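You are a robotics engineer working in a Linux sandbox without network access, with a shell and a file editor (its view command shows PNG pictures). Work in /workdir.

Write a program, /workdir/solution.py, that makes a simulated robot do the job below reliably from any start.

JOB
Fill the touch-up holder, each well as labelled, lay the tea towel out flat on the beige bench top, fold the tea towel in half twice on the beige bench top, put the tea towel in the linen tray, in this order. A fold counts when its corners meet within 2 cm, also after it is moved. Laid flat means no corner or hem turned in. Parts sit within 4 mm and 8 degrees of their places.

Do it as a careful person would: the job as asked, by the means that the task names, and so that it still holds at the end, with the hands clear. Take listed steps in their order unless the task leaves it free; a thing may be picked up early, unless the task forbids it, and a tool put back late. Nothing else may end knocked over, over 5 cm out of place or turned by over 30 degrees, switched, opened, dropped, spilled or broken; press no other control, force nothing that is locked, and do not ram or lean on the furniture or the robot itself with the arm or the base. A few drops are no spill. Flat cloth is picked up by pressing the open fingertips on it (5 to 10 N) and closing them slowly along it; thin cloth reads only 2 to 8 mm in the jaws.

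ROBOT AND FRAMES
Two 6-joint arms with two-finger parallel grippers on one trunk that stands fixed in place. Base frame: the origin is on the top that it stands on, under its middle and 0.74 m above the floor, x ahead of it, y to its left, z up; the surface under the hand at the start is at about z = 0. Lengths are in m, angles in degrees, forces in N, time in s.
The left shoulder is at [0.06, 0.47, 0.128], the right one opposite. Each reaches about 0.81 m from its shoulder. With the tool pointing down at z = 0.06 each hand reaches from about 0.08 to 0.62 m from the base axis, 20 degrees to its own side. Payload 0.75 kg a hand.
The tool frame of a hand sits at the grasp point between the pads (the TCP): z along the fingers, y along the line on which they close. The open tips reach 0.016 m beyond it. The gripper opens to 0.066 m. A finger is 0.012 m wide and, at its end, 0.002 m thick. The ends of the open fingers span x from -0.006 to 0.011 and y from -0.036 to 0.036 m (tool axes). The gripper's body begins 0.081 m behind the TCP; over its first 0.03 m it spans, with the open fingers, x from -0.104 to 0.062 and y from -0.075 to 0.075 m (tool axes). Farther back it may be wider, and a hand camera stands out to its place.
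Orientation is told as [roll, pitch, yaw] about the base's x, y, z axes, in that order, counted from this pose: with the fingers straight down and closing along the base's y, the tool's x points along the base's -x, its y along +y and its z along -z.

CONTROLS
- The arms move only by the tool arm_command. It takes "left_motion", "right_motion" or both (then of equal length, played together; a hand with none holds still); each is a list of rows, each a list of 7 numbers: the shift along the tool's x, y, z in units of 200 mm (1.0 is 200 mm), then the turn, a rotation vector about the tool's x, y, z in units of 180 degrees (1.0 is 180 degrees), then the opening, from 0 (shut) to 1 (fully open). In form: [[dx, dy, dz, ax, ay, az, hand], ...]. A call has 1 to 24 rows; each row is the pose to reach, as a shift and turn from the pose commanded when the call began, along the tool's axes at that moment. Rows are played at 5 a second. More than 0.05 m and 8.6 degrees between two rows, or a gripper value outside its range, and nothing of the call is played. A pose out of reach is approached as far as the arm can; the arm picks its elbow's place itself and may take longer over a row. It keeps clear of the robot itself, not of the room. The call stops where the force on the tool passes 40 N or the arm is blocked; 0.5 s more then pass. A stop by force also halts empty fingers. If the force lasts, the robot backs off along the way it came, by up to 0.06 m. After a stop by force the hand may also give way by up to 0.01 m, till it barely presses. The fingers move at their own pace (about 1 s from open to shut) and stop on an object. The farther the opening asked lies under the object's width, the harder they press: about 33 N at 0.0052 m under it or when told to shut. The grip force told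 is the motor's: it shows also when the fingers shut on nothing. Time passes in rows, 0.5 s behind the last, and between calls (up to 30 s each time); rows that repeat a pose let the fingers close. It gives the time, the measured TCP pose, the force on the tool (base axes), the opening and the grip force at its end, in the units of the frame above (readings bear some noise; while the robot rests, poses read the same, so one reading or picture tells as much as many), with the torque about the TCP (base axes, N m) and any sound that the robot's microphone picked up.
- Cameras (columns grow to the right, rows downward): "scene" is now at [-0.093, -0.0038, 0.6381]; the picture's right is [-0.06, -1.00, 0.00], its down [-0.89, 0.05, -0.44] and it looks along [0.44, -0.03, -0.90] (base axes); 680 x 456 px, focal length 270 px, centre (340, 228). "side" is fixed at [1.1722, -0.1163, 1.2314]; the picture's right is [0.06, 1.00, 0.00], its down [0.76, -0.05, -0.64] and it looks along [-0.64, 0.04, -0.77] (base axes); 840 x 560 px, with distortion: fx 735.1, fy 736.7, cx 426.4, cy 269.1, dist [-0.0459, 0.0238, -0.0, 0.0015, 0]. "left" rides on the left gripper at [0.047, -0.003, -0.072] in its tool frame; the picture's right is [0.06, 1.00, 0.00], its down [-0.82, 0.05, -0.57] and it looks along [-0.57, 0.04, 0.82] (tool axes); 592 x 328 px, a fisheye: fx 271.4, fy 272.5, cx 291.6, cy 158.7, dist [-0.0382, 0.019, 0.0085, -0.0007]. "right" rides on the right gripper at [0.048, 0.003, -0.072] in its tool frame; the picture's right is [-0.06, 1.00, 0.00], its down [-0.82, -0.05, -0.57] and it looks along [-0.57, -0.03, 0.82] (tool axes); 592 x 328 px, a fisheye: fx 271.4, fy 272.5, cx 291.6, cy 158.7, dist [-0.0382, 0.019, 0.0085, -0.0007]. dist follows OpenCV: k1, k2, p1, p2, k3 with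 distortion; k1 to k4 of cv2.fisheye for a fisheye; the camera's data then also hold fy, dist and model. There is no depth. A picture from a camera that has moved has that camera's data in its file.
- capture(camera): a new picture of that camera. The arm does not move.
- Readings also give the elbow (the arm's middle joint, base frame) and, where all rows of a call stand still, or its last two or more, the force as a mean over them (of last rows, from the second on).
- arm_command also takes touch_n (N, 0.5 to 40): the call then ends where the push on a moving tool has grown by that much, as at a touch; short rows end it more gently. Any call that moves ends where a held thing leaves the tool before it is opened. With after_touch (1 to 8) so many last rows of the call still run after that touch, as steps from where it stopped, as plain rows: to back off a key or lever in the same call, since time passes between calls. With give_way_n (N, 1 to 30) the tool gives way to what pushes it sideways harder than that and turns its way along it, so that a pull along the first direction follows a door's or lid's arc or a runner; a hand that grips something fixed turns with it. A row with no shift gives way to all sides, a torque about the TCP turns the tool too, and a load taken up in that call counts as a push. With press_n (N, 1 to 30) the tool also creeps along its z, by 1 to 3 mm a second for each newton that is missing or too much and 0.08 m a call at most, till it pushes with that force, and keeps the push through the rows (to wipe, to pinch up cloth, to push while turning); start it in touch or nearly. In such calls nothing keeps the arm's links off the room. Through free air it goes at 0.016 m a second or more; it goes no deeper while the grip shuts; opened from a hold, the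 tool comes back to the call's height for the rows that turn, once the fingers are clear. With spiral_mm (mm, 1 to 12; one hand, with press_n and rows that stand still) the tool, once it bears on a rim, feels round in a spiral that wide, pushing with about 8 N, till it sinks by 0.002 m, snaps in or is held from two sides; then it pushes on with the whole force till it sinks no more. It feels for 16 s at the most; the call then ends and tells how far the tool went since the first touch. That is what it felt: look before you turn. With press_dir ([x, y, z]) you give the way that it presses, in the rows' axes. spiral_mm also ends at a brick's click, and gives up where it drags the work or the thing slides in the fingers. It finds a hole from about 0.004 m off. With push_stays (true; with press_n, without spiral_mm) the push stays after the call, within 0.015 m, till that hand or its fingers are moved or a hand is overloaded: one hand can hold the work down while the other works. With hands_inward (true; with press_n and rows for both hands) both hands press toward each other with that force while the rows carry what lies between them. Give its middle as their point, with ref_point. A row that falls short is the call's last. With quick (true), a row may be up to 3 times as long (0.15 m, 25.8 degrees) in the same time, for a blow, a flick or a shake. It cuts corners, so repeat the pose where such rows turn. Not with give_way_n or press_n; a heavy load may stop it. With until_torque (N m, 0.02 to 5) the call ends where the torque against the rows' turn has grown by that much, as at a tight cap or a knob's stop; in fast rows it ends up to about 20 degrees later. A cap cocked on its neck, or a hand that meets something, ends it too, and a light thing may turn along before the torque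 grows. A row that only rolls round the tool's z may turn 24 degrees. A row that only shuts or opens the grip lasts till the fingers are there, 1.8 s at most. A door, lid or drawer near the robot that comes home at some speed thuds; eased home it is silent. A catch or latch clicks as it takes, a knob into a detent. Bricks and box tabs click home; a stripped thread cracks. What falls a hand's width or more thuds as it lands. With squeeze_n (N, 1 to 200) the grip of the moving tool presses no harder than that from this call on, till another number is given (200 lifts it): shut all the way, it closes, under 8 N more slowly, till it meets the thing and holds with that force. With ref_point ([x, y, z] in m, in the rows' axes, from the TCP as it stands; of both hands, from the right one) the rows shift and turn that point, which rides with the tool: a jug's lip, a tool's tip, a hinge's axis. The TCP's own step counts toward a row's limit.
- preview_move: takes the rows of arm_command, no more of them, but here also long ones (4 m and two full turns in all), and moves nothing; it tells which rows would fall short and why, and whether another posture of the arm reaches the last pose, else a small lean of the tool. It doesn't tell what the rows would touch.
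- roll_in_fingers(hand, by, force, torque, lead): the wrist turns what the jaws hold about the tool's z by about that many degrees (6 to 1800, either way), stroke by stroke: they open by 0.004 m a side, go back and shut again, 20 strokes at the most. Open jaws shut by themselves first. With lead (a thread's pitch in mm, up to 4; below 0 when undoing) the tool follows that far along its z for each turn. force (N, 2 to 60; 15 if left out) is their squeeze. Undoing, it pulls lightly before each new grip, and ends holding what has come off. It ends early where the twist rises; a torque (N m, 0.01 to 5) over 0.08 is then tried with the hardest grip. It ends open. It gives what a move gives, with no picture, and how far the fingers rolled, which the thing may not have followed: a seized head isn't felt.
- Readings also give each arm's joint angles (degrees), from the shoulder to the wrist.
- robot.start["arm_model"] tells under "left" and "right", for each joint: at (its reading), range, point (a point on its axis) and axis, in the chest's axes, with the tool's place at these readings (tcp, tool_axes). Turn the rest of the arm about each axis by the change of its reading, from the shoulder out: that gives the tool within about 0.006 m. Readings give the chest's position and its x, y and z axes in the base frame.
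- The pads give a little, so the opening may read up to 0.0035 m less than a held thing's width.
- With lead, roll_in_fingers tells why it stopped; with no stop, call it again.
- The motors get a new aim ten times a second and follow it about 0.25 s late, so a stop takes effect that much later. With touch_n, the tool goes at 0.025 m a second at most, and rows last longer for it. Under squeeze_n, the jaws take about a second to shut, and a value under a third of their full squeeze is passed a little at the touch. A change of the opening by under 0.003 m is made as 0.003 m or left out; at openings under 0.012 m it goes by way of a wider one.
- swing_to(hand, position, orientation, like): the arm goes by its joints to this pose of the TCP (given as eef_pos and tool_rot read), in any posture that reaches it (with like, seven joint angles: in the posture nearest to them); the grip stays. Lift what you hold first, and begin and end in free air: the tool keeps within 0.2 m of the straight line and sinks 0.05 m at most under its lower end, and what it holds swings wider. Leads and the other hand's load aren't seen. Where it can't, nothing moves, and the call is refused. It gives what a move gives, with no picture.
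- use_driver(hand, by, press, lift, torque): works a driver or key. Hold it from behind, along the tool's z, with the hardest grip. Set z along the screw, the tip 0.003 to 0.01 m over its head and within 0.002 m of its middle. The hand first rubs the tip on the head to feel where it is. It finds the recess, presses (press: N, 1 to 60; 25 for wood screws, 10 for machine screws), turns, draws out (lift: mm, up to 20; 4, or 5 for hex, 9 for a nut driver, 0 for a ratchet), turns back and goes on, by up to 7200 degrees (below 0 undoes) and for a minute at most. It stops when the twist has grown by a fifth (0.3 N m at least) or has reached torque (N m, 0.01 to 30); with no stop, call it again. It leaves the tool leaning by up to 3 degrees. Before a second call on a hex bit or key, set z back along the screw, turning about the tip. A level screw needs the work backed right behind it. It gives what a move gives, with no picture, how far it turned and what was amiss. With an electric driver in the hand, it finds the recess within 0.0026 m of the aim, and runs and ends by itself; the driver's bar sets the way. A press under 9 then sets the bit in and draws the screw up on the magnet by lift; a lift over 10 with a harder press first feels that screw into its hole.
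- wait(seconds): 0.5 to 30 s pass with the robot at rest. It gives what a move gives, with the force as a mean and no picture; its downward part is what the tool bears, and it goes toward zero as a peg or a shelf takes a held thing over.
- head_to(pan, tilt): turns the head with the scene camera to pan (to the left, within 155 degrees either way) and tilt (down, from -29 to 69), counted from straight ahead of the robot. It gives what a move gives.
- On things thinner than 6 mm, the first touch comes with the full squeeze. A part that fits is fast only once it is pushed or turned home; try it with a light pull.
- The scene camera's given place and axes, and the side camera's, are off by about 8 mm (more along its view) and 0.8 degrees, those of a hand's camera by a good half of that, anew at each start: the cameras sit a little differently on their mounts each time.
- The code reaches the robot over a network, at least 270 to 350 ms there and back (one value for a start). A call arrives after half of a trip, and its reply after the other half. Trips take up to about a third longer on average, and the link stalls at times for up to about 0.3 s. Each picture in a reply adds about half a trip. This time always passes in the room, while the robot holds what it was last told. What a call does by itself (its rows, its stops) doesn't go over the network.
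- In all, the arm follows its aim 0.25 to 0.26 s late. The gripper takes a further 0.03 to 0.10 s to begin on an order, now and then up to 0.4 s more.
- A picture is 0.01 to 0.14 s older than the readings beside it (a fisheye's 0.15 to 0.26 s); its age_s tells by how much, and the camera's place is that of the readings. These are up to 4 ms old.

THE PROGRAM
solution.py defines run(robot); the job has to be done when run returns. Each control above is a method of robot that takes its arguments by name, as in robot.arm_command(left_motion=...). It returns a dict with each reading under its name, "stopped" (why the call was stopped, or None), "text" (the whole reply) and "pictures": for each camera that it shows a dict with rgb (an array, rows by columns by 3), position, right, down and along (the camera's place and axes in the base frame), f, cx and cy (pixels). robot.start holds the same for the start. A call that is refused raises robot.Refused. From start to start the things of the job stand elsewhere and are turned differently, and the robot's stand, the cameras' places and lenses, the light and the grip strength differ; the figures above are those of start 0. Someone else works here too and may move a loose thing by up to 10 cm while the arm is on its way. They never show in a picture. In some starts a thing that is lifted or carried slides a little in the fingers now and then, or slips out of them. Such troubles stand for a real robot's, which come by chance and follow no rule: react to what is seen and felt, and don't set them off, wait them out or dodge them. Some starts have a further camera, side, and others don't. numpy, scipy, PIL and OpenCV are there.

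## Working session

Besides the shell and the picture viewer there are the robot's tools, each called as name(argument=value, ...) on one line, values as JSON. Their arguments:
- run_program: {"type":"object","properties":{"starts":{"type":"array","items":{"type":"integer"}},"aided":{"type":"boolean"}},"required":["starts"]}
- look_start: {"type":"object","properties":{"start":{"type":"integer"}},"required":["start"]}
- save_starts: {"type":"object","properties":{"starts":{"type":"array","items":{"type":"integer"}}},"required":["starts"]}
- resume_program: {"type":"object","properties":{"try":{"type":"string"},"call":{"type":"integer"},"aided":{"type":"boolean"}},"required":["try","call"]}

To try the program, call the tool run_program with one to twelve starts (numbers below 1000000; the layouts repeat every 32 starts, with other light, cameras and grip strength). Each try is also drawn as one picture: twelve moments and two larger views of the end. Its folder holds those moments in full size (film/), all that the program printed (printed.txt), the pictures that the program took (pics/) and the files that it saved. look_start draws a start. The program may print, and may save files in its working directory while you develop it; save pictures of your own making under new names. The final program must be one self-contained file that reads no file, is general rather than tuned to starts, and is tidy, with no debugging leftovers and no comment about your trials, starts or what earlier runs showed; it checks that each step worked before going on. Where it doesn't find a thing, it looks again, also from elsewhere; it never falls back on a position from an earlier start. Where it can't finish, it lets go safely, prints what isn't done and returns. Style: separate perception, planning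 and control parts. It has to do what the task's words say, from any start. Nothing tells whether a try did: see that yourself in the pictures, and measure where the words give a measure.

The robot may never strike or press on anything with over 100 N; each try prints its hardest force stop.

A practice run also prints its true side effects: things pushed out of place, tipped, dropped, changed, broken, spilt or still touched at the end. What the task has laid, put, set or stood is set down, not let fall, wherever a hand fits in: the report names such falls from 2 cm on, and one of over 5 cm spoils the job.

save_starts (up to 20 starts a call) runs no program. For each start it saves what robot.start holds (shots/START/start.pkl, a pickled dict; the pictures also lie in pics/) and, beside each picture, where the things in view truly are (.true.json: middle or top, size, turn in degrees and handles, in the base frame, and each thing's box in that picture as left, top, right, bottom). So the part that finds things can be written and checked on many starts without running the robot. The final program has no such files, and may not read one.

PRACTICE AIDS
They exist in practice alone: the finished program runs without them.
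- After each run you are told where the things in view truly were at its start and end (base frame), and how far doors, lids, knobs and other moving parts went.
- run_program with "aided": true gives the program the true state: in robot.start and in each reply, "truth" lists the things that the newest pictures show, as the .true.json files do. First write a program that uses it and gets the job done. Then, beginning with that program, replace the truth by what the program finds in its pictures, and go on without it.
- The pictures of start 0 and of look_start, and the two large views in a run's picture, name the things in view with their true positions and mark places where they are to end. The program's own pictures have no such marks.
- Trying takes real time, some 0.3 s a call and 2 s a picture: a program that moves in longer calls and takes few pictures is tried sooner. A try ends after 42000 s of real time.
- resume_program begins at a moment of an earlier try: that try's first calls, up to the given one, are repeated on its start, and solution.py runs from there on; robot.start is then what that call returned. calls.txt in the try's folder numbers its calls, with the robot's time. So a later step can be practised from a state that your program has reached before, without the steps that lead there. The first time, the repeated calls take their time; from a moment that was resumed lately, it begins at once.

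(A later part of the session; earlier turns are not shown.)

```bash
cd /workdir && cat src/52_towel.py
```

```text
# ======================================================================================
# The job: keeping the towel and the tray in sight
# ======================================================================================

STRIP_SIZE = np.array([0.440, 0.146])
PACKET_SIZE = np.array([0.220, 0.152])
FOLD_PRESS = 7
LEFTWARD, FORWARD = np.array([0.0, 1.0]), np.array([1.0, 0.0])
def corners(): return np.array(DEV.get('truth', {}).get('tea towel', {}).get('own_corners', np.zeros((4, 3))))  # dev
def tell(name):  # dev
    if 'truth' not in DEV or 'tea towel' not in DEV['truth']: return log(name)  # dev
    c = corners(); D = length(c[:, None] - c) * 1000; t = DEV['truth']['tea towel']  # dev
    log(name, 'TRUE', (c * 1000).round().astype(int).tolist(), '01 %.0f 32 %.0f 03 %.0f 12 %.0f 02 %.0f 13 %.0f' % (D[0, 1], D[3, 2], D[0, 3], D[1, 2], D[0, 2], D[1, 3]), 'open', t['lies_open'], 'top', t['top_z'])  # dev
def off(p): c = corners(); i = length(c[:, :2] - p[:2]).argmin(); return 'corner %d off %s z %.0f' % (i, ((p[:2] - c[i, :2]) * 1000).round(), c[i, 2] * 1000)  # dev
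def side_shot(rig, name):  # dev
    if 'truth' not in DEV or DEV.get('noside'): return  # dev
    try: show(name + '_side', rig.capture('side').rgb[60:500, 130:680])  # dev
    except Trouble: DEV['noside'] = True; rig.capture('scene')  # dev
    tell(name)  # dev


class Watch:
    """Takes the pictures in which the towel and the tray are found."""

    BENCH = Chart((0.0, -0.72), (0.66, 0.52), 0.002)

    def __init__(self, rig, stock, hands):
        self.rig, self.stock, self.hands = rig, stock, hands
        self.tray_error = np.zeros(3)

    def without_holder(self, view):
        block(view, holder_parts(self.stock.holder), margin=4)
        self.stock.hide_seated(view)
        return view

    def survey(self):
        """The towel from the head camera, after noting where the holder and the tray now are."""
        for pan in (0.0, -12.0, 12.0):
            if pan:
                self.rig.call("head_to", pan=pan, tilt=HEAD_TILT_DEGREES)
            view = self.rig.overview(bare_bench=False)
            self.stock.survey(view)
            self.note_tray(view)
            cloth = Cloth(self.without_holder(view), self.BENCH)
            if self.hands.room and cloth.area > 0.01:
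                return cloth
        raise Trouble("the towel or the tray was not found")

    def note_tray(self, view):
        tray = find_tray(view, self.stock.bench)
        if tray is not None:
            self.set_tray(moved(tray, -self.tray_error))

    def set_tray(self, tray):
        self.hands.room = Room(self.stock.arms, self.stock.holder, tray)

    def measure_tray(self, arm):
        """Finds the tray with a hand's camera, which is more exact than the head's."""
        rough = self.hands.room.tray
        view = self.view_from(arm, at(rough.p, TRAY_HEIGHT), heading(rough.R[:, 1]), 0.36)
        tray = find_tray(view, self.stock.bench, rough.p[:2], 0.03)
        if tray is not None:
            log('  tray by hand', ((tray.p - rough.p) * 1000).round(), 'true', DEV.get('truth', {}).get('tray', {}).get('top'), tray.p)  # dev
            self.tray_error = self.tray_error + rough.p - tray.p
            self.set_tray(tray)

    def from_head(self):
        return Cloth(self.without_holder(self.rig.overview(bare_bench=False)), self.BENCH)

    def view_from(self, arm, point, yaw, distance):
        """A picture of a point from above, with the hand at a yaw or half a turn from it."""
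        pose = plan_look(arm.kinematics, self.hands.room, point, yaw, distance)
        if pose is None:
            raise Trouble(f"the {arm.side} hand cannot get a view")
        self.hands.go_to(arm, pose, FULL_GAP)
        return self.view_here(arm)

    def view_here(self, arm):
        return self.without_holder(self.rig.look(arm, bare_bench=False))

    def tip_closely(self, arm, tip, yaw):
        """A tip of the towel as a hand's camera shows it."""
        view = self.view_from(arm, at(tip.p, 0.0), yaw, 0.2)
        cloth = Cloth(view, Chart.around(tip.p, 0.1, 0.001))
        seen = cloth.tip_near(tip.p, -tip.inward, 0.035)
        show('tip_' + arm.side, draw_cloth(cloth, [seen] if seen else [], marks=[tip.p] + list(corners())))  # dev
        if seen is None or seen.angle > 2.9:
            raise Trouble("the towel's corner is not where it was")
        log('  tip', arm.side, seen.p, 'angle %.0f' % np.degrees(seen.angle), off(seen.p), 'head', off(tip.p))  # dev
        return seen

    def corners_of(self, slab):
        """The corners of the open towel, in the slab's order, each as the hand on that side sees it."""
        tips = {}
        for arm, end in zip(self.rig.arms, (1, -1)):
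            inward = -end * slab.along
            view = self.view_from(arm, at(slab.place(end, 0) + 0.05 * inward, 0.0), heading(inward), 0.25)
            for side in (1, -1):
                place = slab.place(end, side)
                cloth = Cloth(view, Chart.around(place, 0.1, 0.001))
                tip = cloth.corner_near(place, unit(inward - side * left_of(slab.along)))
                if tip is None:
                    raise Trouble("a corner of the towel is not where it was")
                tips[end, side] = tip
                show('corner%d%d' % (end, side), draw_cloth(cloth, [tip], marks=corners())); log('  corner', end, side, off(tip.p), 'angle %.0f' % np.degrees(tip.angle))  # dev
        return [tips[shares] for shares in CORNER_SHARES]

    def from_above(self, arm, slab, distance, z):
        """A folded piece in one picture of a hand's camera."""
        view = self.view_from(arm, at(slab.centre, z), heading(left_of(slab.along)), distance)
        dump('above', dict(view=view_state(view), colour=view.colour.astype(np.float16), z=z, slab=tuple(slab), truth=corners()))  # dev
        return Cloth(view, Chart.around(slab.centre, slab.size[0] / 2 + 0.05, 0.001), z)

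    def line_at(self, arm, place, inward):
        """Where the plaid's white line nearest to a place meets the hem under a hovering hand, or None."""
        cloth = Cloth(self.view_here(arm), Chart.around(place, 0.08, 0.0005))
        found = cloth.line_at_hem(place, inward)
        show('line_' + arm.side, draw_cloth(cloth, marks=[place] + ([] if found is None else [found])))  # dev
        log('  line', arm.side, None if found is None else (np.array([(found - place) @ left_of(inward), (found - place) @ inward]) * 1000).round(1))  # dev
        if cloth.distance_to(np.array([place + 0.02 * inward]))[0] > 0.005:
            raise Trouble("the towel is not where it was")
        return found if found is not None and length(found - place) < 0.02 else None

    def fold_line(self, ends):
        """The ends of a fold's line, set square to the weave by the white line that runs a little beside it."""
        inward = unit(ends[::-1] - ends)
        found = [self.line_at(*each) for each in zip(self.rig.arms, ends, inward)]
        if any(end is None for end in found):
            return ends
        aside = left_of(inward[0])
        return found + np.clip((ends - found).mean(axis=0) @ aside, -PLAID_OFFSET, PLAID_OFFSET) * aside


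# ======================================================================================
# The job: laying the towel flat
# ======================================================================================

Pinch = namedtuple("Pinch", "inset gap press")


class Spreading:
    """Opens the crumpled towel and lays it out by a long hem."""

    EAR_PINCHES = [Pinch(0.024, 0.038, 6), Pinch(0.032, 0.050, 7), Pinch(0.042, 0.064, 8)]
    CORNER_PINCHES = [Pinch(0.035, 0.050, 6), Pinch(0.039, 0.058, 7.5), Pinch(0.044, 0.064, 9)]
    DRAG_X = 0.25

    def __init__(self, rig, hands, watch):
        self.rig, self.hands, self.watch = rig, hands, watch
        self.openings = self.lays = self.last_way = 0

    def advance(self, cloth, hems):
        """Lays the towel out anew by the best of these hems while that still helps, or else opens it up."""
        hems = sorted(filter(self.can_take, hems), key=lambda hem: hem.fault + 0.012 * (hem.way == self.last_way))
        log('  hems', [(round(h.fault, 3), h.way, off(h.left.p), off(h.right.p)) for h in hems])  # dev
        if hems and self.lays < (8 if cloth.area > 0.118 else 3):
            self.lays += 1
            for arm, tip in zip(self.rig.arms, (hems[0].left, hems[0].right)):
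                self.take(arm, tip, exactly=True)
            self.lay_out(hems[0].way)
        else:
            self.lays = 0
            self.open_up(cloth)

    # Taking hold

    def pinch_pose(self, arm, tip, pinch, exactly):
        """Exactly: closing along the corner's middle line, which leaves it flat; else across the tip."""
        across, slack = (tip.inward, 30) if exactly else (left_of(tip.inward), 90)
        spot = at(tip.p + pinch.inset * tip.inward, 0.0)
        return plan_pinch(arm.kinematics, self.hands.room, spot, across, pinch.gap, slack,
                          self.hands.hand(self.rig.other(arm)))

    def can_take(self, hem):
        return all(self.pinch_pose(arm, tip, self.CORNER_PINCHES[0], True)
                   for arm, tip in zip(self.rig.arms, (hem.left, hem.right)))

    def take(self, arm, tip, exactly):
        """Pinches the towel at a tip, deeper and harder at each try."""
        hands = self.hands
        for pinch in self.CORNER_PINCHES if exactly else self.EAR_PINCHES:
            pose = self.pinch_pose(arm, tip, pinch, exactly)
            if pose is not None:
                tip = self.watch.tip_closely(arm, tip, yaw_of(pose.R))
                pose = self.pinch_pose(arm, tip, pinch, exactly)
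            if pose is None:
                raise Trouble("the towel's corner is out of reach")
            hands.go_to(arm, moved(pose, HOVER * UP), pinch.gap)
            hands.touch(arm, pose)
            if exactly:
                hands.level(arm, pinch.press)
            hands.shut([arm], pinch.press)
            hands.rise([arm], 0.03)
            log('  TAKE', arm.side, pinch, 'gap', arm.gap, 'lean %.0f' % np.degrees(np.arccos(-pose.R[2, 2])))  # dev
            if arm.gap > EMPTY_GAP:
                return
        raise Trouble("the towel's corner could not be pinched")

    # Opening up

    def open_up(self, cloth):
        """Gets hold of two opposite corners, then of the two ends of a long hem, and lays the towel out."""
        arm, tip = self.first_tip(cloth)
        self.take(arm, tip, exactly=False)
        for _ in range(3):
            other = self.rig.other(arm)
            self.take(other, self.trail(arm), exactly=False)
            if self.stretch() > 0.44:
                break
            self.drop_end(arm)
            arm = other
        else:
            raise Trouble("no two opposite corners of the towel were found")
        self.lay_diagonal()
        self.hands.let_go([self.rig.right])
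        self.hands.park(self.rig.right)
        cloth = self.watch.from_head()
        held = self.rig.left.tip[:2]
        tips = [tip for tip in cloth.tips() if 0.29 < length(tip.p - held) < 0.45 and tip.p[0] > held[0] + 0.09]
        show('diagonal', draw_cloth(cloth, cloth.tips())); tell('diagonal'); log([(off(t.p), round(length(t.p - held), 3)) for t in cloth.tips()])  # dev
        if not tips:
            raise Trouble("the towel's third corner does not show")
        self.take(self.rig.right, max(tips, key=lambda tip: length(tip.p - held) + tip.p[0]), exactly=True)
        self.lay_out(1)

    def first_tip(self, cloth):
        """A hand and a tip that sticks out of the heap toward the robot; another one each time."""
        middle = cloth.points.mean(axis=0)
        options = []
        for tip in sorted(cloth.tips(), key=lambda tip: 0.3 * tip.p[0] - length(tip.p - middle)):
            arms = sorted(self.rig.arms, key=lambda arm: length(tip.p - arm.kinematics.shoulder[:2]))
            options += itertools.islice(((arm, tip) for arm in arms
                                         if self.pinch_pose(arm, tip, self.EAR_PINCHES[0], False)), 1)
        if not options:
            raise Trouble("no corner of the towel is within reach")
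        self.openings += 1
        return options[(self.openings - 1) // 2 % len(options)]

    def trail(self, arm):
        """Lets the towel hang from a hand and drags it to that side; returns the lowest corner, which trails."""
        hands, side = self.hands, -arm.kinematics.mirror
        lane = hands.room.lane if arm is self.rig.left else max(hands.room.lane, -0.07)
        top = np.array([self.DRAG_X, lane - 0.04 * side, 0.54])
        turned = wrap(np.pi / 2 - yaw_of(arm.aim.R), np.pi)
        rising = [top * share + at(arm.tip, 0.0) * (1 - share) + height * UP
                  for share, height in ((0.0, 0.10), (0.5, 0.06), (1.0, 0.0))]
        hands.carry({arm: holding_route(hands.hand(arm), rising, turned)}, speed=0.18, rest=6)
        hang = hanging_length(self.watch.from_head(), arm.tip)
        log('  hang %.3f' % hang, 'true %.3f' % (arm.tip[2] - corners()[:, 2].min()), arm.tip); side_shot(self.rig, 'hang')  # dev
        course = [(self.DRAG_X, lane + side * aside, max(hang - drop, 0.07))
                  for aside, drop in ((-0.08, -0.02), (0.04, 0.09), (0.24, 0.28))]
        hands.carry({arm: holding_route(hands.hand(arm), course)}, speed=0.12, rest=2)
        cloth, away = self.watch.from_head(), -side * LEFTWARD
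        tip = cloth.tip_near(cloth.points[(cloth.points @ away).argmax()], away) if cloth.area else None
        show('trail', draw_cloth(cloth, [tip] if tip else [])); side_shot(self.rig, 'trail')  # dev
        if tip is None:
            raise Trouble("the towel's trailing corner does not show")
        return tip

    def stretch(self):
        """Raises both hands and draws the cloth between them taut; returns its length."""
        hands, (left, right) = self.hands, self.rig.arms
        half = min(length(left.tip - right.tip), 0.38) / 2
        routes = []
        for arm, side in ((left, 1), (right, -1)):
            goal = np.array([0.36, hands.room.lane + side * half, 0.34])
            on_the_way = arm.tip + [0.4, 0.4, 0.5] * (goal - arm.tip)
            routes.append(holding_route(hands.hand(arm), [on_the_way, goal], wrap(np.pi / 2 - yaw_of(arm.aim.R), np.pi)))
        hands.carry_pair(routes, speed=0.15, rest=2)
        span = hands.pull_taut(0.005, 0.465)
        side_shot(self.rig, 'taut')  # dev
        return span

    def drop_end(self, arm):
        """One of the two raised hands lets go and makes way."""
        self.rig.grip([arm], 0.05, rows=4)
        self.rig.move(arm, moved(arm.aim, at(-0.07 * arm.kinematics.mirror * LEFTWARD, 0.03)), speed=0.08)
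        self.hands.park(arm)

    def lay_diagonal(self):
        """Lays the stretched diagonal down near the robot, with the two free corners beyond it."""
        hands = self.hands
        hands.carry_pair(pair_routes(hands.both(), [(0.49, hands.room.lane, 0.29)]), speed=0.12, rest=3)
        hands.lay(dict(zip(self.rig.arms, plan_lay(hands.room, hands.both(), 0.165, 0.24))))

    # Laying out

    def lay_out(self, way):
        """Lifts the held hem till the towel hangs free, and lays it down toward +x (way 1) or -x (way -1)."""
        hands, self.last_way = self.hands, way
        hands.carry_pair(plan_hem_lift(hands.room, hands.both(), way), speed=0.15, rest=2)
        hands.pull_taut(0.005, 0.42, ease=0.006)
        side_shot(self.rig, 'hem')  # dev
        routes = plan_lay(hands.room, hands.both(), 0.475 if way > 0 else 0.14, 0.262)
        hands.lay(dict(zip(self.rig.arms, routes)))
        side_shot(self.rig, 'laid')  # dev
        hands.let_go(self.rig.arms)


# ======================================================================================
# The job: folding the towel and putting it in the tray
# ======================================================================================

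class Folding:
    """Folds by lifting the fold's line, so that the two halves hang together, and laying them down."""

    def __init__(self, rig, hands, watch):
        self.rig, self.hands, self.watch = rig, hands, watch

    def plan(self, fold, *ends):
        return plan_fold([arm.kinematics for arm in self.rig.arms], self.hands.room, fold, np.array(ends))

    def smooth_hem(self, hem):
        """Draws a long hem taut between two fingertips, which takes the creases out of its corners."""
        routes = [plan_stroke(arm.kinematics, self.hands.room, tip, unit(tip.p - other.p))
                  for arm, tip, other in zip(self.rig.arms, (hem.left, hem.right), (hem.right, hem.left))]
        if all(routes):
            self.hands.slide(dict(zip(self.rig.arms, routes)), 4)
        tell('smoothed')  # dev

    def pinch_line(self, fold, plan):
        """Pinches both ends of a fold's line at once, so that the halves slide up to it squarely."""
        hands, arms = self.hands, self.rig.arms
        for arm, pose in zip(arms, plan.pinches):
            hands.go_to(arm, moved(pose, HOVER * UP), fold.gap)
        found = self.watch.fold_line(plan.ends)
        c = corners()[:, :2]; log('  true ends', [min([(((c[i] + c[j]) / 2 - e) * 1000).round(1) for i, j in [(0, 1), (3, 2), (0, 3), (1, 2)]], key=length) for e in found])  # dev
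        for arm, pose, shift in zip(arms, plan.pinches, at(found - plan.ends, 0.0)):
            hands.touch_exactly(arm, moved(pose, shift))
            hands.level(arm, FOLD_PRESS)
        hands.shut(arms, FOLD_PRESS)
        pinched = {arm: arm.pose for arm in arms}
        log('  SHUT', [arm.gap for arm in arms]); side_shot(self.rig, 'pinched')  # dev
        hands.rise(arms, HOVER)
        log('  gaps', [arm.gap for arm in arms], [arm.tip[2] for arm in arms])  # dev
        for arm, least_gap in zip(arms[::-1], fold.least_gaps[::-1]):
            if arm.gap < least_gap:
                self.pinch_again(arm, pinched[arm], least_gap)
        return pinched

    def pinch_again(self, arm, pose, least_gap):
        """Takes the ridge that the other hand holds up, deeper at each try."""
        hands = self.hands
        for gap, press in ((0.034, 3), (0.046, 6), (0.058, 9)):
            self.rig.grip([arm], gap, rows=2)
            hands.touch(arm, pose)
            if press > 3:
                hands.level(arm, press)
            hands.shut([arm], press)
            hands.rise([arm], HOVER)
            log('  AGAIN', arm.side, gap, press, arm.gap); side_shot(self.rig, 'again')  # dev
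            if arm.gap > least_gap:
                return
        raise Trouble("the fold's line was not pinched")

    def fold(self, fold, plan):
        hands, arms = self.hands, self.rig.arms
        pinched = self.pinch_line(fold, plan)
        middle = np.mean([tip_of(pose)[:2] for pose in pinched.values()], axis=0)
        base = Pose(at(middle, plan.base.p[2]), plan.base.R)
        holds = {arm: relative(base, pose) for arm, pose in pinched.items()}
        hands.carry({arm: [compose(frame, hold) for frame in plan.lift] for arm, hold in holds.items()}, 0.1, rest=3)
        hands.pull_taut(0.003, length(plan.ends[0] - plan.ends[1]) + 0.01)
        side_shot(self.rig, 'fold_hang'); log('   tips', [a.tip for a in arms], 'from left tip', (length(corners() - arms[0].tip) * 1000).round())  # dev
        holds = {arm: relative(plan.lift[-1], arm.aim) for arm in arms}
        hands.lay({arm: [compose(frame, hold) for frame in plan.lay] for arm, hold in holds.items()})
        side_shot(self.rig, 'fold_down')  # dev
        for arm in arms:
            hands.slip_off(arm, 0.03 * at(unit((arm.tip - self.rig.other(arm).tip)[:2]), 0.0))

    def turn_strip(self, slab):
        """Slides the once-folded towel to where the second fold is made."""
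        now, goal = slab.facing(LEFTWARD - FORWARD).pose(), place_for_second_fold(self.hands.room)
        contacts = {self.rig.left: np.array([0.15, 0.03]), self.rig.right: np.array([-0.16, -0.03])}
        self.hands.slide({arm: plan_slide(arm.kinematics, now, goal, contact) for arm, contact in contacts.items()}, 2)

    def inspect_strip(self, rough):
        """The once-folded towel's outline if its halves lie on each other, or else None."""
        cloth = self.watch.from_above(self.rig.left, rough, 0.28, 0.005)
        if cloth.area < 0.02:
            return None
        slab = cloth.slab().facing(FORWARD)
        show('strip', draw_cloth(cloth, slab=slab, marks=corners())); tell('strip'); log('  size', (slab.size * 1000).round(), 'shortfall %.0f' % (slab.shortfall * 1000), 'turn %.1f' % np.degrees(wrap(heading(slab.along), np.pi)), slab.centre)  # dev
        if DEV.get('lenient'): return slab  # dev
        return slab if (np.abs(slab.size - STRIP_SIZE) < 0.012).all() else None

    def inspect_packet(self, rough, z):
        """The twice-folded towel's outline if its layers lie on each other, or else None."""
        cloth = self.watch.from_above(self.rig.right, rough, 0.30, z + 0.008)
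        if cloth.area < 0.01:
            return None
        slab = cloth.slab().facing(FORWARD)
        show('packet', draw_cloth(cloth, slab=slab, marks=corners())); tell('packet'); log('  size', (slab.size * 1000).round(), 'shortfall %.0f' % (slab.shortfall * 1000), 'turn %.1f' % np.degrees(heading(slab.along)), slab.centre)  # dev
        if DEV.get('lenient'): return slab  # dev
        return slab if (np.abs(slab.size - PACKET_SIZE) < 0.02).all() else None

    def put_in_tray(self, slab):
        """Scoops the packet up by its fold and lays it in the tray, or first slides it to where that can be done."""
        hands, arm = self.hands, self.rig.right
        outward = -slab.along
        scoop = plan_scoop(arm.kinematics, hands.room, slab.place(-1, 0) + 0.005 * left_of(slab.along), outward)
        if scoop is None:
            goal = flat_pose((0.27 + PACKET_SIZE[0] / 2, hands.room.lane - 0.06), heading(slab.along))
            hands.slide({arm: plan_slide(arm.kinematics, slab.pose(), goal, np.zeros(2))}, 3)
            return
        self.watch.measure_tray(arm)
        hands.scoop(arm, scoop)
        log('  scooped', arm.gap)  # dev
        if arm.gap < 0.003:
            hands.slip_off(arm)
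            raise Trouble("the folded towel was not taken by all its layers")
        hold = hands.hand(arm)._replace(pose=arm.pose)
        hands.carry({arm: in_steps([arm.aim] + plan_carry(hold, hands.room.tray, outward)[0])}, 0.1, rest=3)
        side_shot(self.rig, 'carry')  # dev
        self.watch.note_tray(self.rig.overview(bare_bench=False))
        _, beyond, lay = plan_carry(hold, hands.room.tray, outward)
        hands.carry({arm: in_steps([arm.aim, beyond])}, 0.12, rest=4)
        hands.lay({arm: lay})
        side_shot(self.rig, 'in_tray')  # dev
        hands.slip_off(arm)


# ======================================================================================
# The job as a whole
# ======================================================================================

TOWEL_STEPS = ["laying the towel flat and folding it", "folding the towel again", "putting the towel in the tray"]


class TowelJob:
    """Looks how far the towel has got, takes the next step, and starts over if the folds are spoilt."""

    STEPS = 30

    def __init__(self, rig, stock):
        self.rig, self.hands = rig, ClothHands(rig)
        self.watch = Watch(rig, stock, self.hands)
        self.spreading = Spreading(rig, self.hands, self.watch)
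        self.folding = Folding(rig, self.hands, self.watch)
        self.folds = 0

    def run(self):
        for _ in range(self.STEPS):
            if DEV['t'] > DEV.get('cap', 1e9) + 300 * self.folds: raise Trouble('cap')  # dev
            try:
                done = self.step(self.watch.survey())
                self.hands.park(*self.rig.arms)
                if done:
                    return
            except Trouble as trouble:
                log('TROUBLE', trouble); side_shot(self.rig, 'trouble')  # dev
                self.withdraw()
        raise Trouble("no tries are left")

    def undone(self):
        return TOWEL_STEPS[self.folds:]

    def withdraw(self):
        """Lets go of the towel and takes the hands to the sides."""
        if self.hands.room:
            with contextlib.suppress(Trouble):
                self.hands.give_up_hold()
            with contextlib.suppress(Trouble):
                self.hands.park(*self.rig.arms)

    def step(self, cloth):
        """Takes one step; true if the job is found done."""
        slab = cloth.slab()
        show('survey', draw_cloth(cloth, cloth.tips(), slab)); tell('STEP folds %d' % self.folds); log('  head size', (slab.size * 1000).round(), 'shortfall %.0f' % (slab.shortfall * 1000), 'area %.3f' % cloth.area, slab.centre, 'lane %.3f' % self.hands.room.lane)  # dev
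        if (np.abs(slab.size - [TOWEL_SIZE, STRIP_SIZE, PACKET_SIZE][self.folds]) > 0.035).any():
            self.folds = 0
            self.spreading.advance(cloth, long_hems(cloth))
        elif self.folds == 0:
            self.fold_if_flat(cloth, slab)
        elif self.folds == 1:
            self.fold_again(slab)
        else:
            return self.stow(slab)
        return False

    def fold_if_flat(self, cloth, rough):
        if rough.shortfall > 0.045 or abs(rough.along[1]) < 0.9:
            return self.spreading.advance(cloth, long_hems(cloth))
        near_left, near_right, far_right, far_left = tips = self.watch.corners_of(rough.facing(LEFTWARD))
        tell('inspect')  # dev
        if lies_flat(tips) and length(far_left.p - far_right.p) < length(near_left.p - near_right.p) + 0.008:
            self.folding.smooth_hem(hem_between(far_left, far_right, rough.centre))
            near_left, near_right, far_right, far_left = tips = self.watch.corners_of(rough.facing(LEFTWARD))
            tell('inspect')  # dev
        ends = (near_left.p + far_left.p) / 2, (near_right.p + far_right.p) / 2
        plan = self.folding.plan(FIRST_FOLD, *ends) if lies_flat(tips) else None
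        if plan is None:
            self.hands.park(*self.rig.arms)
            self.spreading.advance(cloth, [hem_between(near_left, near_right, rough.centre),
                                           hem_between(far_left, far_right, rough.centre)])
        else:
            self.folding.fold(FIRST_FOLD, plan)
            self.folds = 1

    def fold_again(self, rough):
        if abs(rough.along[0]) < 0.97:
            return self.folding.turn_strip(rough)
        slab = self.folding.inspect_strip(rough)
        plan = slab and self.folding.plan(SECOND_FOLD, slab.place(0, 1), slab.place(0, -1))
        if slab is None:
            self.folds = 0
        elif plan is None:
            self.folding.turn_strip(slab)
        else:
            self.folding.fold(SECOND_FOLD, plan)
            self.folds = 2

    def stow(self, rough):
        in_tray = self.hands.room.in_tray(rough.centre)
        slab = self.folding.inspect_packet(rough, TRAY_FLOOR * in_tray)
        if slab is None or (in_tray and not self.hands.room.in_tray(slab.corners()).all()):
            self.folds = 0
        elif in_tray:
            return True
        else:
            self.folding.put_in_tray(slab)
        return False


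def run(robot):
    rig, stage = Rig(robot), None
    try:
        stage = Filling(rig, *set_up(rig))
        dump('cal', dict(arms=[(a.kinematics.joint_errors, tuple(a.mount)) for a in rig.arms], head_mount=tuple(rig.head_mount), holder=tuple(stage.stock.holder), bench=stage.stock.bench))  # dev
        stage.run()
        log('FILLED')  # dev
        stage = TowelJob(rig, stage.stock)
        stage.run()
        log('DONE'); side_shot(rig, 'end')  # dev
        print("Done: the holder is filled, and the towel lies folded twice in the tray.")
    except Trouble as trouble:
        if stage:
            stage.withdraw()
        undone = stage.undone() if stage else ["filling the holder"] + TOWEL_STEPS
        print(f"Stopped, as {trouble}. Not done: {', '.join(undone)}.")
```

```bash
cd /workdir && cat src/31_plan_towel.py
```

```text
# ======================================================================================
# Planning: where the hands go with the towel
# ======================================================================================

Hand = namedtuple("Hand", "kinematics pose")
LEAST_ROOM = 0.008
HOVER = 0.035


class Room(Obstacles):
    """The filled holder, the tray and the robot's stand; lane is the y of the free way between holder and tray."""

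    def __init__(self, arms, holder, tray):
        super().__init__(arms, holder, {kind: seat_in(holder, kind) for kind in KINDS})
        self.tray = tray
        self.holder_edge = holder_parts(holder)[0][:, 1].min()
        self.lane = (self.holder_edge + tray_parts(tray)[0][:, 1].max()) / 2 - 0.005

    def clearance(self, points):
        local = (points - self.tray.p) @ self.tray.R
        from_rim = np.abs((np.abs(local[:, :2]) - TRAY_HALF).max(axis=1)) - 0.002
        from_tray = np.hypot(np.maximum(from_rim, 0), np.maximum(local[:, 2] - TRAY_HEIGHT, 0))
        return min(super().clearance(points), from_tray.min())

    def in_tray(self, points, inset=0.0):
        local = (at(points, 0.0) - self.tray.p) @ self.tray.R
        return (np.abs(local[..., :2]) < TRAY_HALF - inset).all(axis=-1)

    def for_hand(self, kinematics, pose, gap):
        """The clearance of a hand from the obstacles, of its body from the bench and of its arm from the post."""
        return min(self.clearance(placed(pose, hand_skin(round(gap, 3)))),
                   placed(pose, np.vstack(hand_parts()))[:, 2].min(),
                   length(link_points(kinematics, pose)[:, :2]).min() - POST_RADIUS - 0.04)

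    def for_route(self, kinematics, route, gap=0.0, margin=0.05):
        """The least clearance along a route; below zero where the arm cannot follow it."""
        if any(kinematics.margin(pose) < margin for pose in route):
            return -1.0
        if np.abs(np.diff([kinematics.inverse(pose)[5] for pose in route])).max(initial=0.0) > np.pi:
            return -1.0
        return min(self.for_hand(kinematics, pose, gap) for pose in route)


def link_points(kinematics, pose):
    elbow, wrist, _ = kinematics.links(kinematics.inverse(pose))
    return np.vstack([np.linspace(kinematics.shoulder, elbow, 6), np.linspace(elbow, wrist, 7)])


@functools.lru_cache(maxsize=1)
def hand_tree():
    return cKDTree(hand_skin(0.04))


def apart(a, b):
    """How far two hands and their arms are from each other, up to a few centimetres."""
    def from_hand(points, hand, reach):
        return min(hand_tree().query((points - hand.pose.p) @ hand.pose.R, distance_upper_bound=reach)[0].min(), reach)

    links_a, links_b = link_points(*a), link_points(*b)
    return min(from_hand(placed(a.pose, hand_skin(0.04)[::3]), b, 0.06),
               from_hand(links_a, b, 0.11) - 0.05, from_hand(links_b, a, 0.11) - 0.05,
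               length(links_a[:, None] - links_b).min() - 0.10)


def reaching(kinematics, tip, R):
    """The pose with the fingertips at a point, leaning outward from orientation R as little as the reach allows."""
    axis = at(-left_of(direction(kinematics.azimuth(tip))), 0.0)
    poses = [tool_at(tip, R)]
    for lean in np.arange(0.03, 1.9, 0.03):
        if kinematics.margin(poses[-1]) > 0.13:
            return poses[-1]
        poses.append(tool_at(tip, turn(axis * lean) @ R))
    return max(poses, key=kinematics.margin)


def in_steps(poses, step=0.04):
    """The way from the first pose through the others, in short steps."""
    steps = []
    for a, b in zip(poses, poses[1:]):
        count = int(max(length(b.p - a.p) / step, length(turn_between(a.R, b.R)) / 0.25)) + 1
        steps += [blend(a, b, t) for t in np.arange(1, count + 1) / count]
    return steps


def plan_transfer(room, hand, goal, gap, other):
    """A route for an empty hand over the cloth and the obstacles, clear of the other hand."""
    kinematics, start = hand

    def lifted(pose, height):
        return reaching(kinematics, at(tip_of(pose), max(height, tip_of(pose)[2])), pose.R)

    def over(height, detour):
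        top, end = lifted(start, height), lifted(moved(goal, at(unit(goal.p - other.pose.p) * detour, 0.0)), height)
        first, last = kinematics.inverse(top), kinematics.inverse(end)
        return [kinematics.forward(joints) for joints in np.linspace(first, last, 9)] + [blend(end, goal, 0.5), goal]

    def clearance(route):
        return min(0.035, *(room.for_hand(kinematics, pose, gap) for pose in route[1:-2]),
                   *(apart(Hand(kinematics, pose), other) + 0.01 for pose in route[1:]))

    if length((goal.p - start.p)[:2]) < 0.06 and length(turn_between(start.R, goal.R)) < 0.5:
        return [raised(start, max(start.p[2], min(goal.p[2], start.p[2] + 0.03))), goal]
    best = None
    for height, detour in itertools.product((0.11, 0.15, 0.20), (0.0, 0.04, 0.08)):
        route = over(height, detour)
        free = clearance(route)
        if best is None or free > best[0] + 0.003:
            best = (free, route)
        if free >= 0.035:
            break
    if best[0] < 0.02: log('   tight transfer %.3f' % best[0])  # dev
    return best[1]


def pinch_poses(kinematics, room, spot, across, gap, slack=0):
    """Poses with both fingertips at the height of a spot, closing along a direction give or take some degrees.

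    They come with their costs, the cheapest first.
    """
    azimuth = kinematics.azimuth(spot)
    options = []
    for skew, flip, lean in itertools.product(range(-slack, slack + 1, 15), (-90, 90), range(-35, 36, 5)):
        yaw = heading(across) + np.radians(skew + flip)
        cost = np.radians(1.5 * abs(skew) + abs(lean)) + 0.05 * abs(wrap(yaw - azimuth))
        options.append((cost, tool_at(spot, pointing_down(yaw, np.radians(lean)))))
    for cost, pose in sorted(options, key=lambda option: option[0]):
        if room.for_route(kinematics, [pose, moved(pose, 0.06 * UP)], gap, margin=0.11) > LEAST_ROOM:
            yield cost, pose


def plan_pinch(kinematics, room, spot, across, gap, slack=0, other=None):
    """The best pose for a pinch, or None."""
    poses = (pose for _, pose in pinch_poses(kinematics, room, spot, across, gap, slack))
    return next((pose for pose in poses if other is None or apart(Hand(kinematics, pose), other) > 0.015), None)


def plan_look(kinematics, room, point, yaw, distance):
    """A pose from which the hand camera sees a point from above, at about this yaw or half a turn from it; or None."""
    azimuth = kinematics.azimuth(point)
    yaws = sorted((yaw, yaw + np.pi), key=lambda each: abs(wrap(each - azimuth)) - 0.9 * (each == yaw))
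    poses = (looking_at(point, pointing_down(each, lean, azimuth), distance)
             for each in yaws for lean in np.arange(0.0, 1.1, 0.04))
    return next((pose for pose in poses if room.for_route(kinematics, [pose], FULL_GAP, margin=0.08) > 0.02), None)


def holding_route(hand, tips, turned=0.0):
    """Upright poses that take the fingertips through some points while the hand's yaw changes by an angle."""
    kinematics, start = hand
    corners = np.vstack([tip_of(start), tips])
    points = np.vstack([np.linspace(a, b, 4)[1:] for a, b in zip(corners, corners[1:])])
    first, last = kinematics.azimuth(corners[0]), kinematics.azimuth(corners[-1])
    roll = wrap(yaw_of(start.R) - first)
    rolls = np.linspace(roll, np.clip(roll + turned - wrap(last - first), -2.6, 2.6), len(points) + 1)[1:]
    return [reaching(kinematics, point, pointing_down(kinematics.azimuth(point) + roll))
            for point, roll in zip(points, rolls)]


def pair_routes(hands, middles, shares=None, span=None):
    """Routes for the left and the right hand on which their middle goes through some points.

    By the given share of the way at each point, the line between them is turned to run along y.
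    """
    line = tip_of(hands[0].pose) - tip_of(hands[1].pose)
    turned = 0.0 if shares is None else wrap(np.pi / 2 - heading(line))
    shares = np.zeros(len(middles)) if shares is None else np.array(shares)
    halves = at(direction(heading(line) + turned * shares) * (span or length(line[:2])) / 2, 0.0)
    return [holding_route(hand, np.array(middles) + side * halves, turned) for hand, side in zip(hands, (1, -1))]


def plan_hem_lift(room, hands, way):
    """Routes that raise a held hem to where it hangs free, ready to be laid out toward +x (way 1) or -x (way -1)."""
    middle = (tip_of(hands[0].pose) + tip_of(hands[1].pose))[:2] / 2
    shares, heights = np.array([0.15, 0.4, 0.8, 1.0]), np.array([0.08, 0.17, 0.28, 0.33])
    options = []
    for x in (0.125, 0.145, 0.17) if way > 0 else (0.49, 0.47, 0.44):
        middles = at(middle + shares[:, None] * ([x, room.lane] - middle), heights)
        options.append(pair_routes(hands, middles, [0.1, 0.4, 0.9, 1.0]))
        if all(room.for_route(hand.kinematics, route[-3:]) > 0.02 for hand, route in zip(hands, options[-1])):
            break
    return options[-1]


def plan_lay(room, hands, end_x, top):
    """Poses for two hands that lay hanging cloth out from a height, stopping short of the right arm's foot.

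    They sink slowly at first, so that its lower corners slide on the bench and are not turned under.
    """
    start = np.mean([tip_of(hand.pose) for hand in hands], axis=0)[:2]
    shares, heights = np.array([(0.0, 1.0), (0.36, 0.76), (0.64, 0.57), (0.83, 0.38), (0.95, 0.21), (1.0, 0.145)]).T
    options = []
    for shift in np.arange(5)[:, None] * [0.015, 0.01]:
        middles = at(start + shares[:, None] * (shift + [end_x - start[0], 0.0]), heights * top)
        routes = [route[2::3] for route in pair_routes(hands, middles)]
        clearance = min(room.for_route(hand.kinematics, route[-3:]) for hand, route in zip(hands, routes))
        options.append((min(clearance, 0.014) - 0.02 * shift[0], routes))
    return max(options, key=lambda option: option[0])[1]


def plan_stroke(kinematics, room, tip, outward):
    """Poses for shut fingers that stroke along a hem toward its corner; None if they do not fit."""
    start = at(tip.p + 0.022 * tip.inward, 0.001)
    pose = plan_pinch(kinematics, room, at(start[:2] + 0.016 * outward, 0.001), outward, 0.0, 90)
    return pose and [moved(pose, at(-back * outward, 0.0)) for back in (0.016, 0.0)]


Fold = namedtuple("Fold", "hang inset gap least_gaps tilts")
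FIRST_FOLD = Fold(hang=0.127, inset=0.016, gap=0.050, least_gaps=(0.001, 0.001), tilts=[(14, 45), (24, 45)])
SECOND_FOLD = Fold(hang=0.197, inset=0.012, gap=0.054, least_gaps=(0.0034, 0.001), tilts=[(30, 30), (38, 30), (46, 30)])
FoldPlan = namedtuple("FoldPlan", "ends pinches base lift lay")


def edge_frame(xy, z, way, tilt=0.0):
    """The frame of a held edge that travels along a way, with the hands leaning ahead of it."""
    return Pose(at(xy, z), about_z(heading(way)) @ about_y(tilt))


def fold_frames(fold, end, first_tilt, last_tilt):
    """Frames for a fold's edge from where the cloth hangs free to where it lies, after being drawn toward -x."""
    way, hang = np.array([-1.0, 0.0]), fold.hang
    course = [(hang + 0.11, hang + 0.018, 0.0), (hang + 0.07, hang - 0.008, 0.0), (hang - 0.02, hang - 0.045, 0.3),
              (0.04, 0.038, 1.0), (0.012, 0.017, 1.0), (0.0, 0.011, 1.0)]
    return [edge_frame(end - before * way, z, way, np.radians(first_tilt + share * (last_tilt - first_tilt)))
            for before, z, share in course]


def fold_ends(room, fold):
    """Places where a fold's edge may be laid down: in the lane if it is long, or else between the two arms."""
    if fold is FIRST_FOLD:
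        nearest = 0.21 + 0.5 * max(-0.07 - room.lane, 0.0)
        return box((nearest, nearest + 0.025), (room.lane, room.lane + 0.015))
    return box((0.178, 0.163), min(-0.01, room.holder_edge - 0.135) + np.array([0.0, 0.015]))


def plan_fold(arms, room, fold, ends):
    """How both hands pinch a fold's line near its ends (left, right), lift it and lay it down; None if they cannot."""
    line, middle = unit(ends[0] - ends[1]), ends.mean(axis=0)
    base = edge_frame(middle, 0.001, left_of(line))
    spots = at(ends + fold.inset * np.array([-line, line]), 0.001)
    options = [list(pinch_poses(kinematics, room, spot, left_of(line), fold.gap))
               for kinematics, spot in zip(arms, spots)]
    for tilts, end in itertools.product(fold.tilts, fold_ends(room, fold)):
        lay = fold_frames(fold, end, *tilts)
        hanging = moved(lay[0], 0.012 * UP)
        free = Pose(np.array([middle[0], (middle[1] + end[1]) / 2, hanging.p[2]]), blend(base, hanging, 0.3).R)
        lift = [raised(base, 0.03), free, hanging]
        frames = [base] + in_steps([base] + lift + lay, 0.08)
        routes = []
        for kinematics, poses in zip(arms, options):
            own = ((cost, [compose(frame, relative(base, pose)) for frame in frames]) for cost, pose in poses)
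            routes.append([(cost, route) for cost, route in own if room.for_route(kinematics, route) > LEAST_ROOM])
        for (_, left), (_, right) in sorted(itertools.product(*routes), key=lambda pair: pair[0][0] + pair[1][0]):
            if all(apart(Hand(arms[0], a), Hand(arms[1], b)) > 0.02 for a, b in zip(left, right)):
                log('   fold plan', tilts, end, [np.degrees([np.arccos(-g.R[2, 2]), yaw_of(g.R)]).round() for g in (left[0], right[0])], 'room', [round(room.for_route(k, r), 3) for k, r in zip(arms, (left, right))], 'margin', [round(min(map(k.margin, r)), 2) for k, r in zip(arms, (left, right))])  # dev
                return FoldPlan(ends, (left[0], right[0]), base, in_steps(lift), in_steps(lay))
    return None


def place_for_second_fold(room):
    """Where the once-folded towel lies best: along x, and far enough from the holder for the left hand to lean."""
    return flat_pose((0.31, min(-0.02, room.holder_edge - 0.21)), np.pi)


def plan_slide(kinematics, now, goal, contact):
    """Poses for shut fingers that rest on a point of a flat piece and take it along from one pose to another."""
    frames = [now] + in_steps([now, goal], 0.05)
    points = [placed(frame, at(contact * (1 + 0.02 * i / len(frames)), 0.003)) for i, frame in enumerate(frames)]
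    turned = np.linspace(0, turn_between(now.R, goal.R)[2], len(frames))
    first, last = kinematics.azimuth(points[0]), kinematics.azimuth(points[-1])
    yaw = first + wrap(last - first - turned[-1]) / 2
    return [reaching(kinematics, point, pointing_down(yaw + angle)) for point, angle in zip(points, turned)]


SCOOP_GAP = 0.04
SCOOP_TILT = np.radians(45)
Scoop = namedtuple("Scoop", "before under shut")


def plan_scoop(kinematics, room, nose, outward):
    """How the lower finger slides on the bench under a fold's edge and the upper one shuts on it; or None."""
    yaw = min((heading(outward) + side * np.pi / 2 for side in (-1, 1)),
              key=lambda yaw: abs(wrap(yaw - kinematics.azimuth(nose))))
    R = pointing_down(yaw, SCOOP_TILT, heading(-outward))
    to_lower_tip = -np.sign(R[2, 1]) * R[:, 1] * SCOOP_GAP / 2
    before, under = (tool_at(at(nose + ahead * outward, 0.0) - to_lower_tip, R) for ahead in (0.02, -0.022))
    fits = room.for_route(kinematics, [moved(before, 0.06 * UP), before, under], SCOOP_GAP, margin=0.1) > 0.012
    return Scoop(before, under, moved(under, to_lower_tip)) if fits else None


def plan_carry(hand, tray, outward):
    """Routes that lift a scooped packet, take it beyond the tray's far rim, and lay it in over that rim."""
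    kinematics, start = hand
    nose, hang, way = tip_of(start)[:2], SECOND_FOLD.hang, -tray.R[:2, 0]
    hold = relative(edge_frame(nose, tip_of(start)[2], outward, SCOOP_TILT), start)
    rim = tray.p[:2] - TRAY_HALF[0] * way

    def pose(xy, z, way):
        poses = [compose(edge_frame(xy, z, way, tilt), hold) for tilt in np.radians(np.arange(22, 61, 4))]
        return next((pose for pose in poses if kinematics.margin(moved(pose, 0.02 * UP)) > 0.1), poses[-1])

    high = hang + 0.075
    lift = [moved(start, 0.025 * UP)] + [pose(nose - back * outward, z, outward)
                                         for back, z in ((0.03, 0.12), (0.09, hang), (0.11, high))]
    course = [(-0.045, hang + 0.012), (0.02, hang + 0.012), (0.055, hang - 0.003), (0.085, hang - 0.038),
              (0.107, hang - 0.072), (0.14, hang - 0.095), (0.2, 0.056), (TRAY_HALF[0] + 0.088, 0.022)]
    return lift, pose(rim - 0.045 * way, high, way), [pose(rim + inside * way, z, way) for inside, z in course]
```

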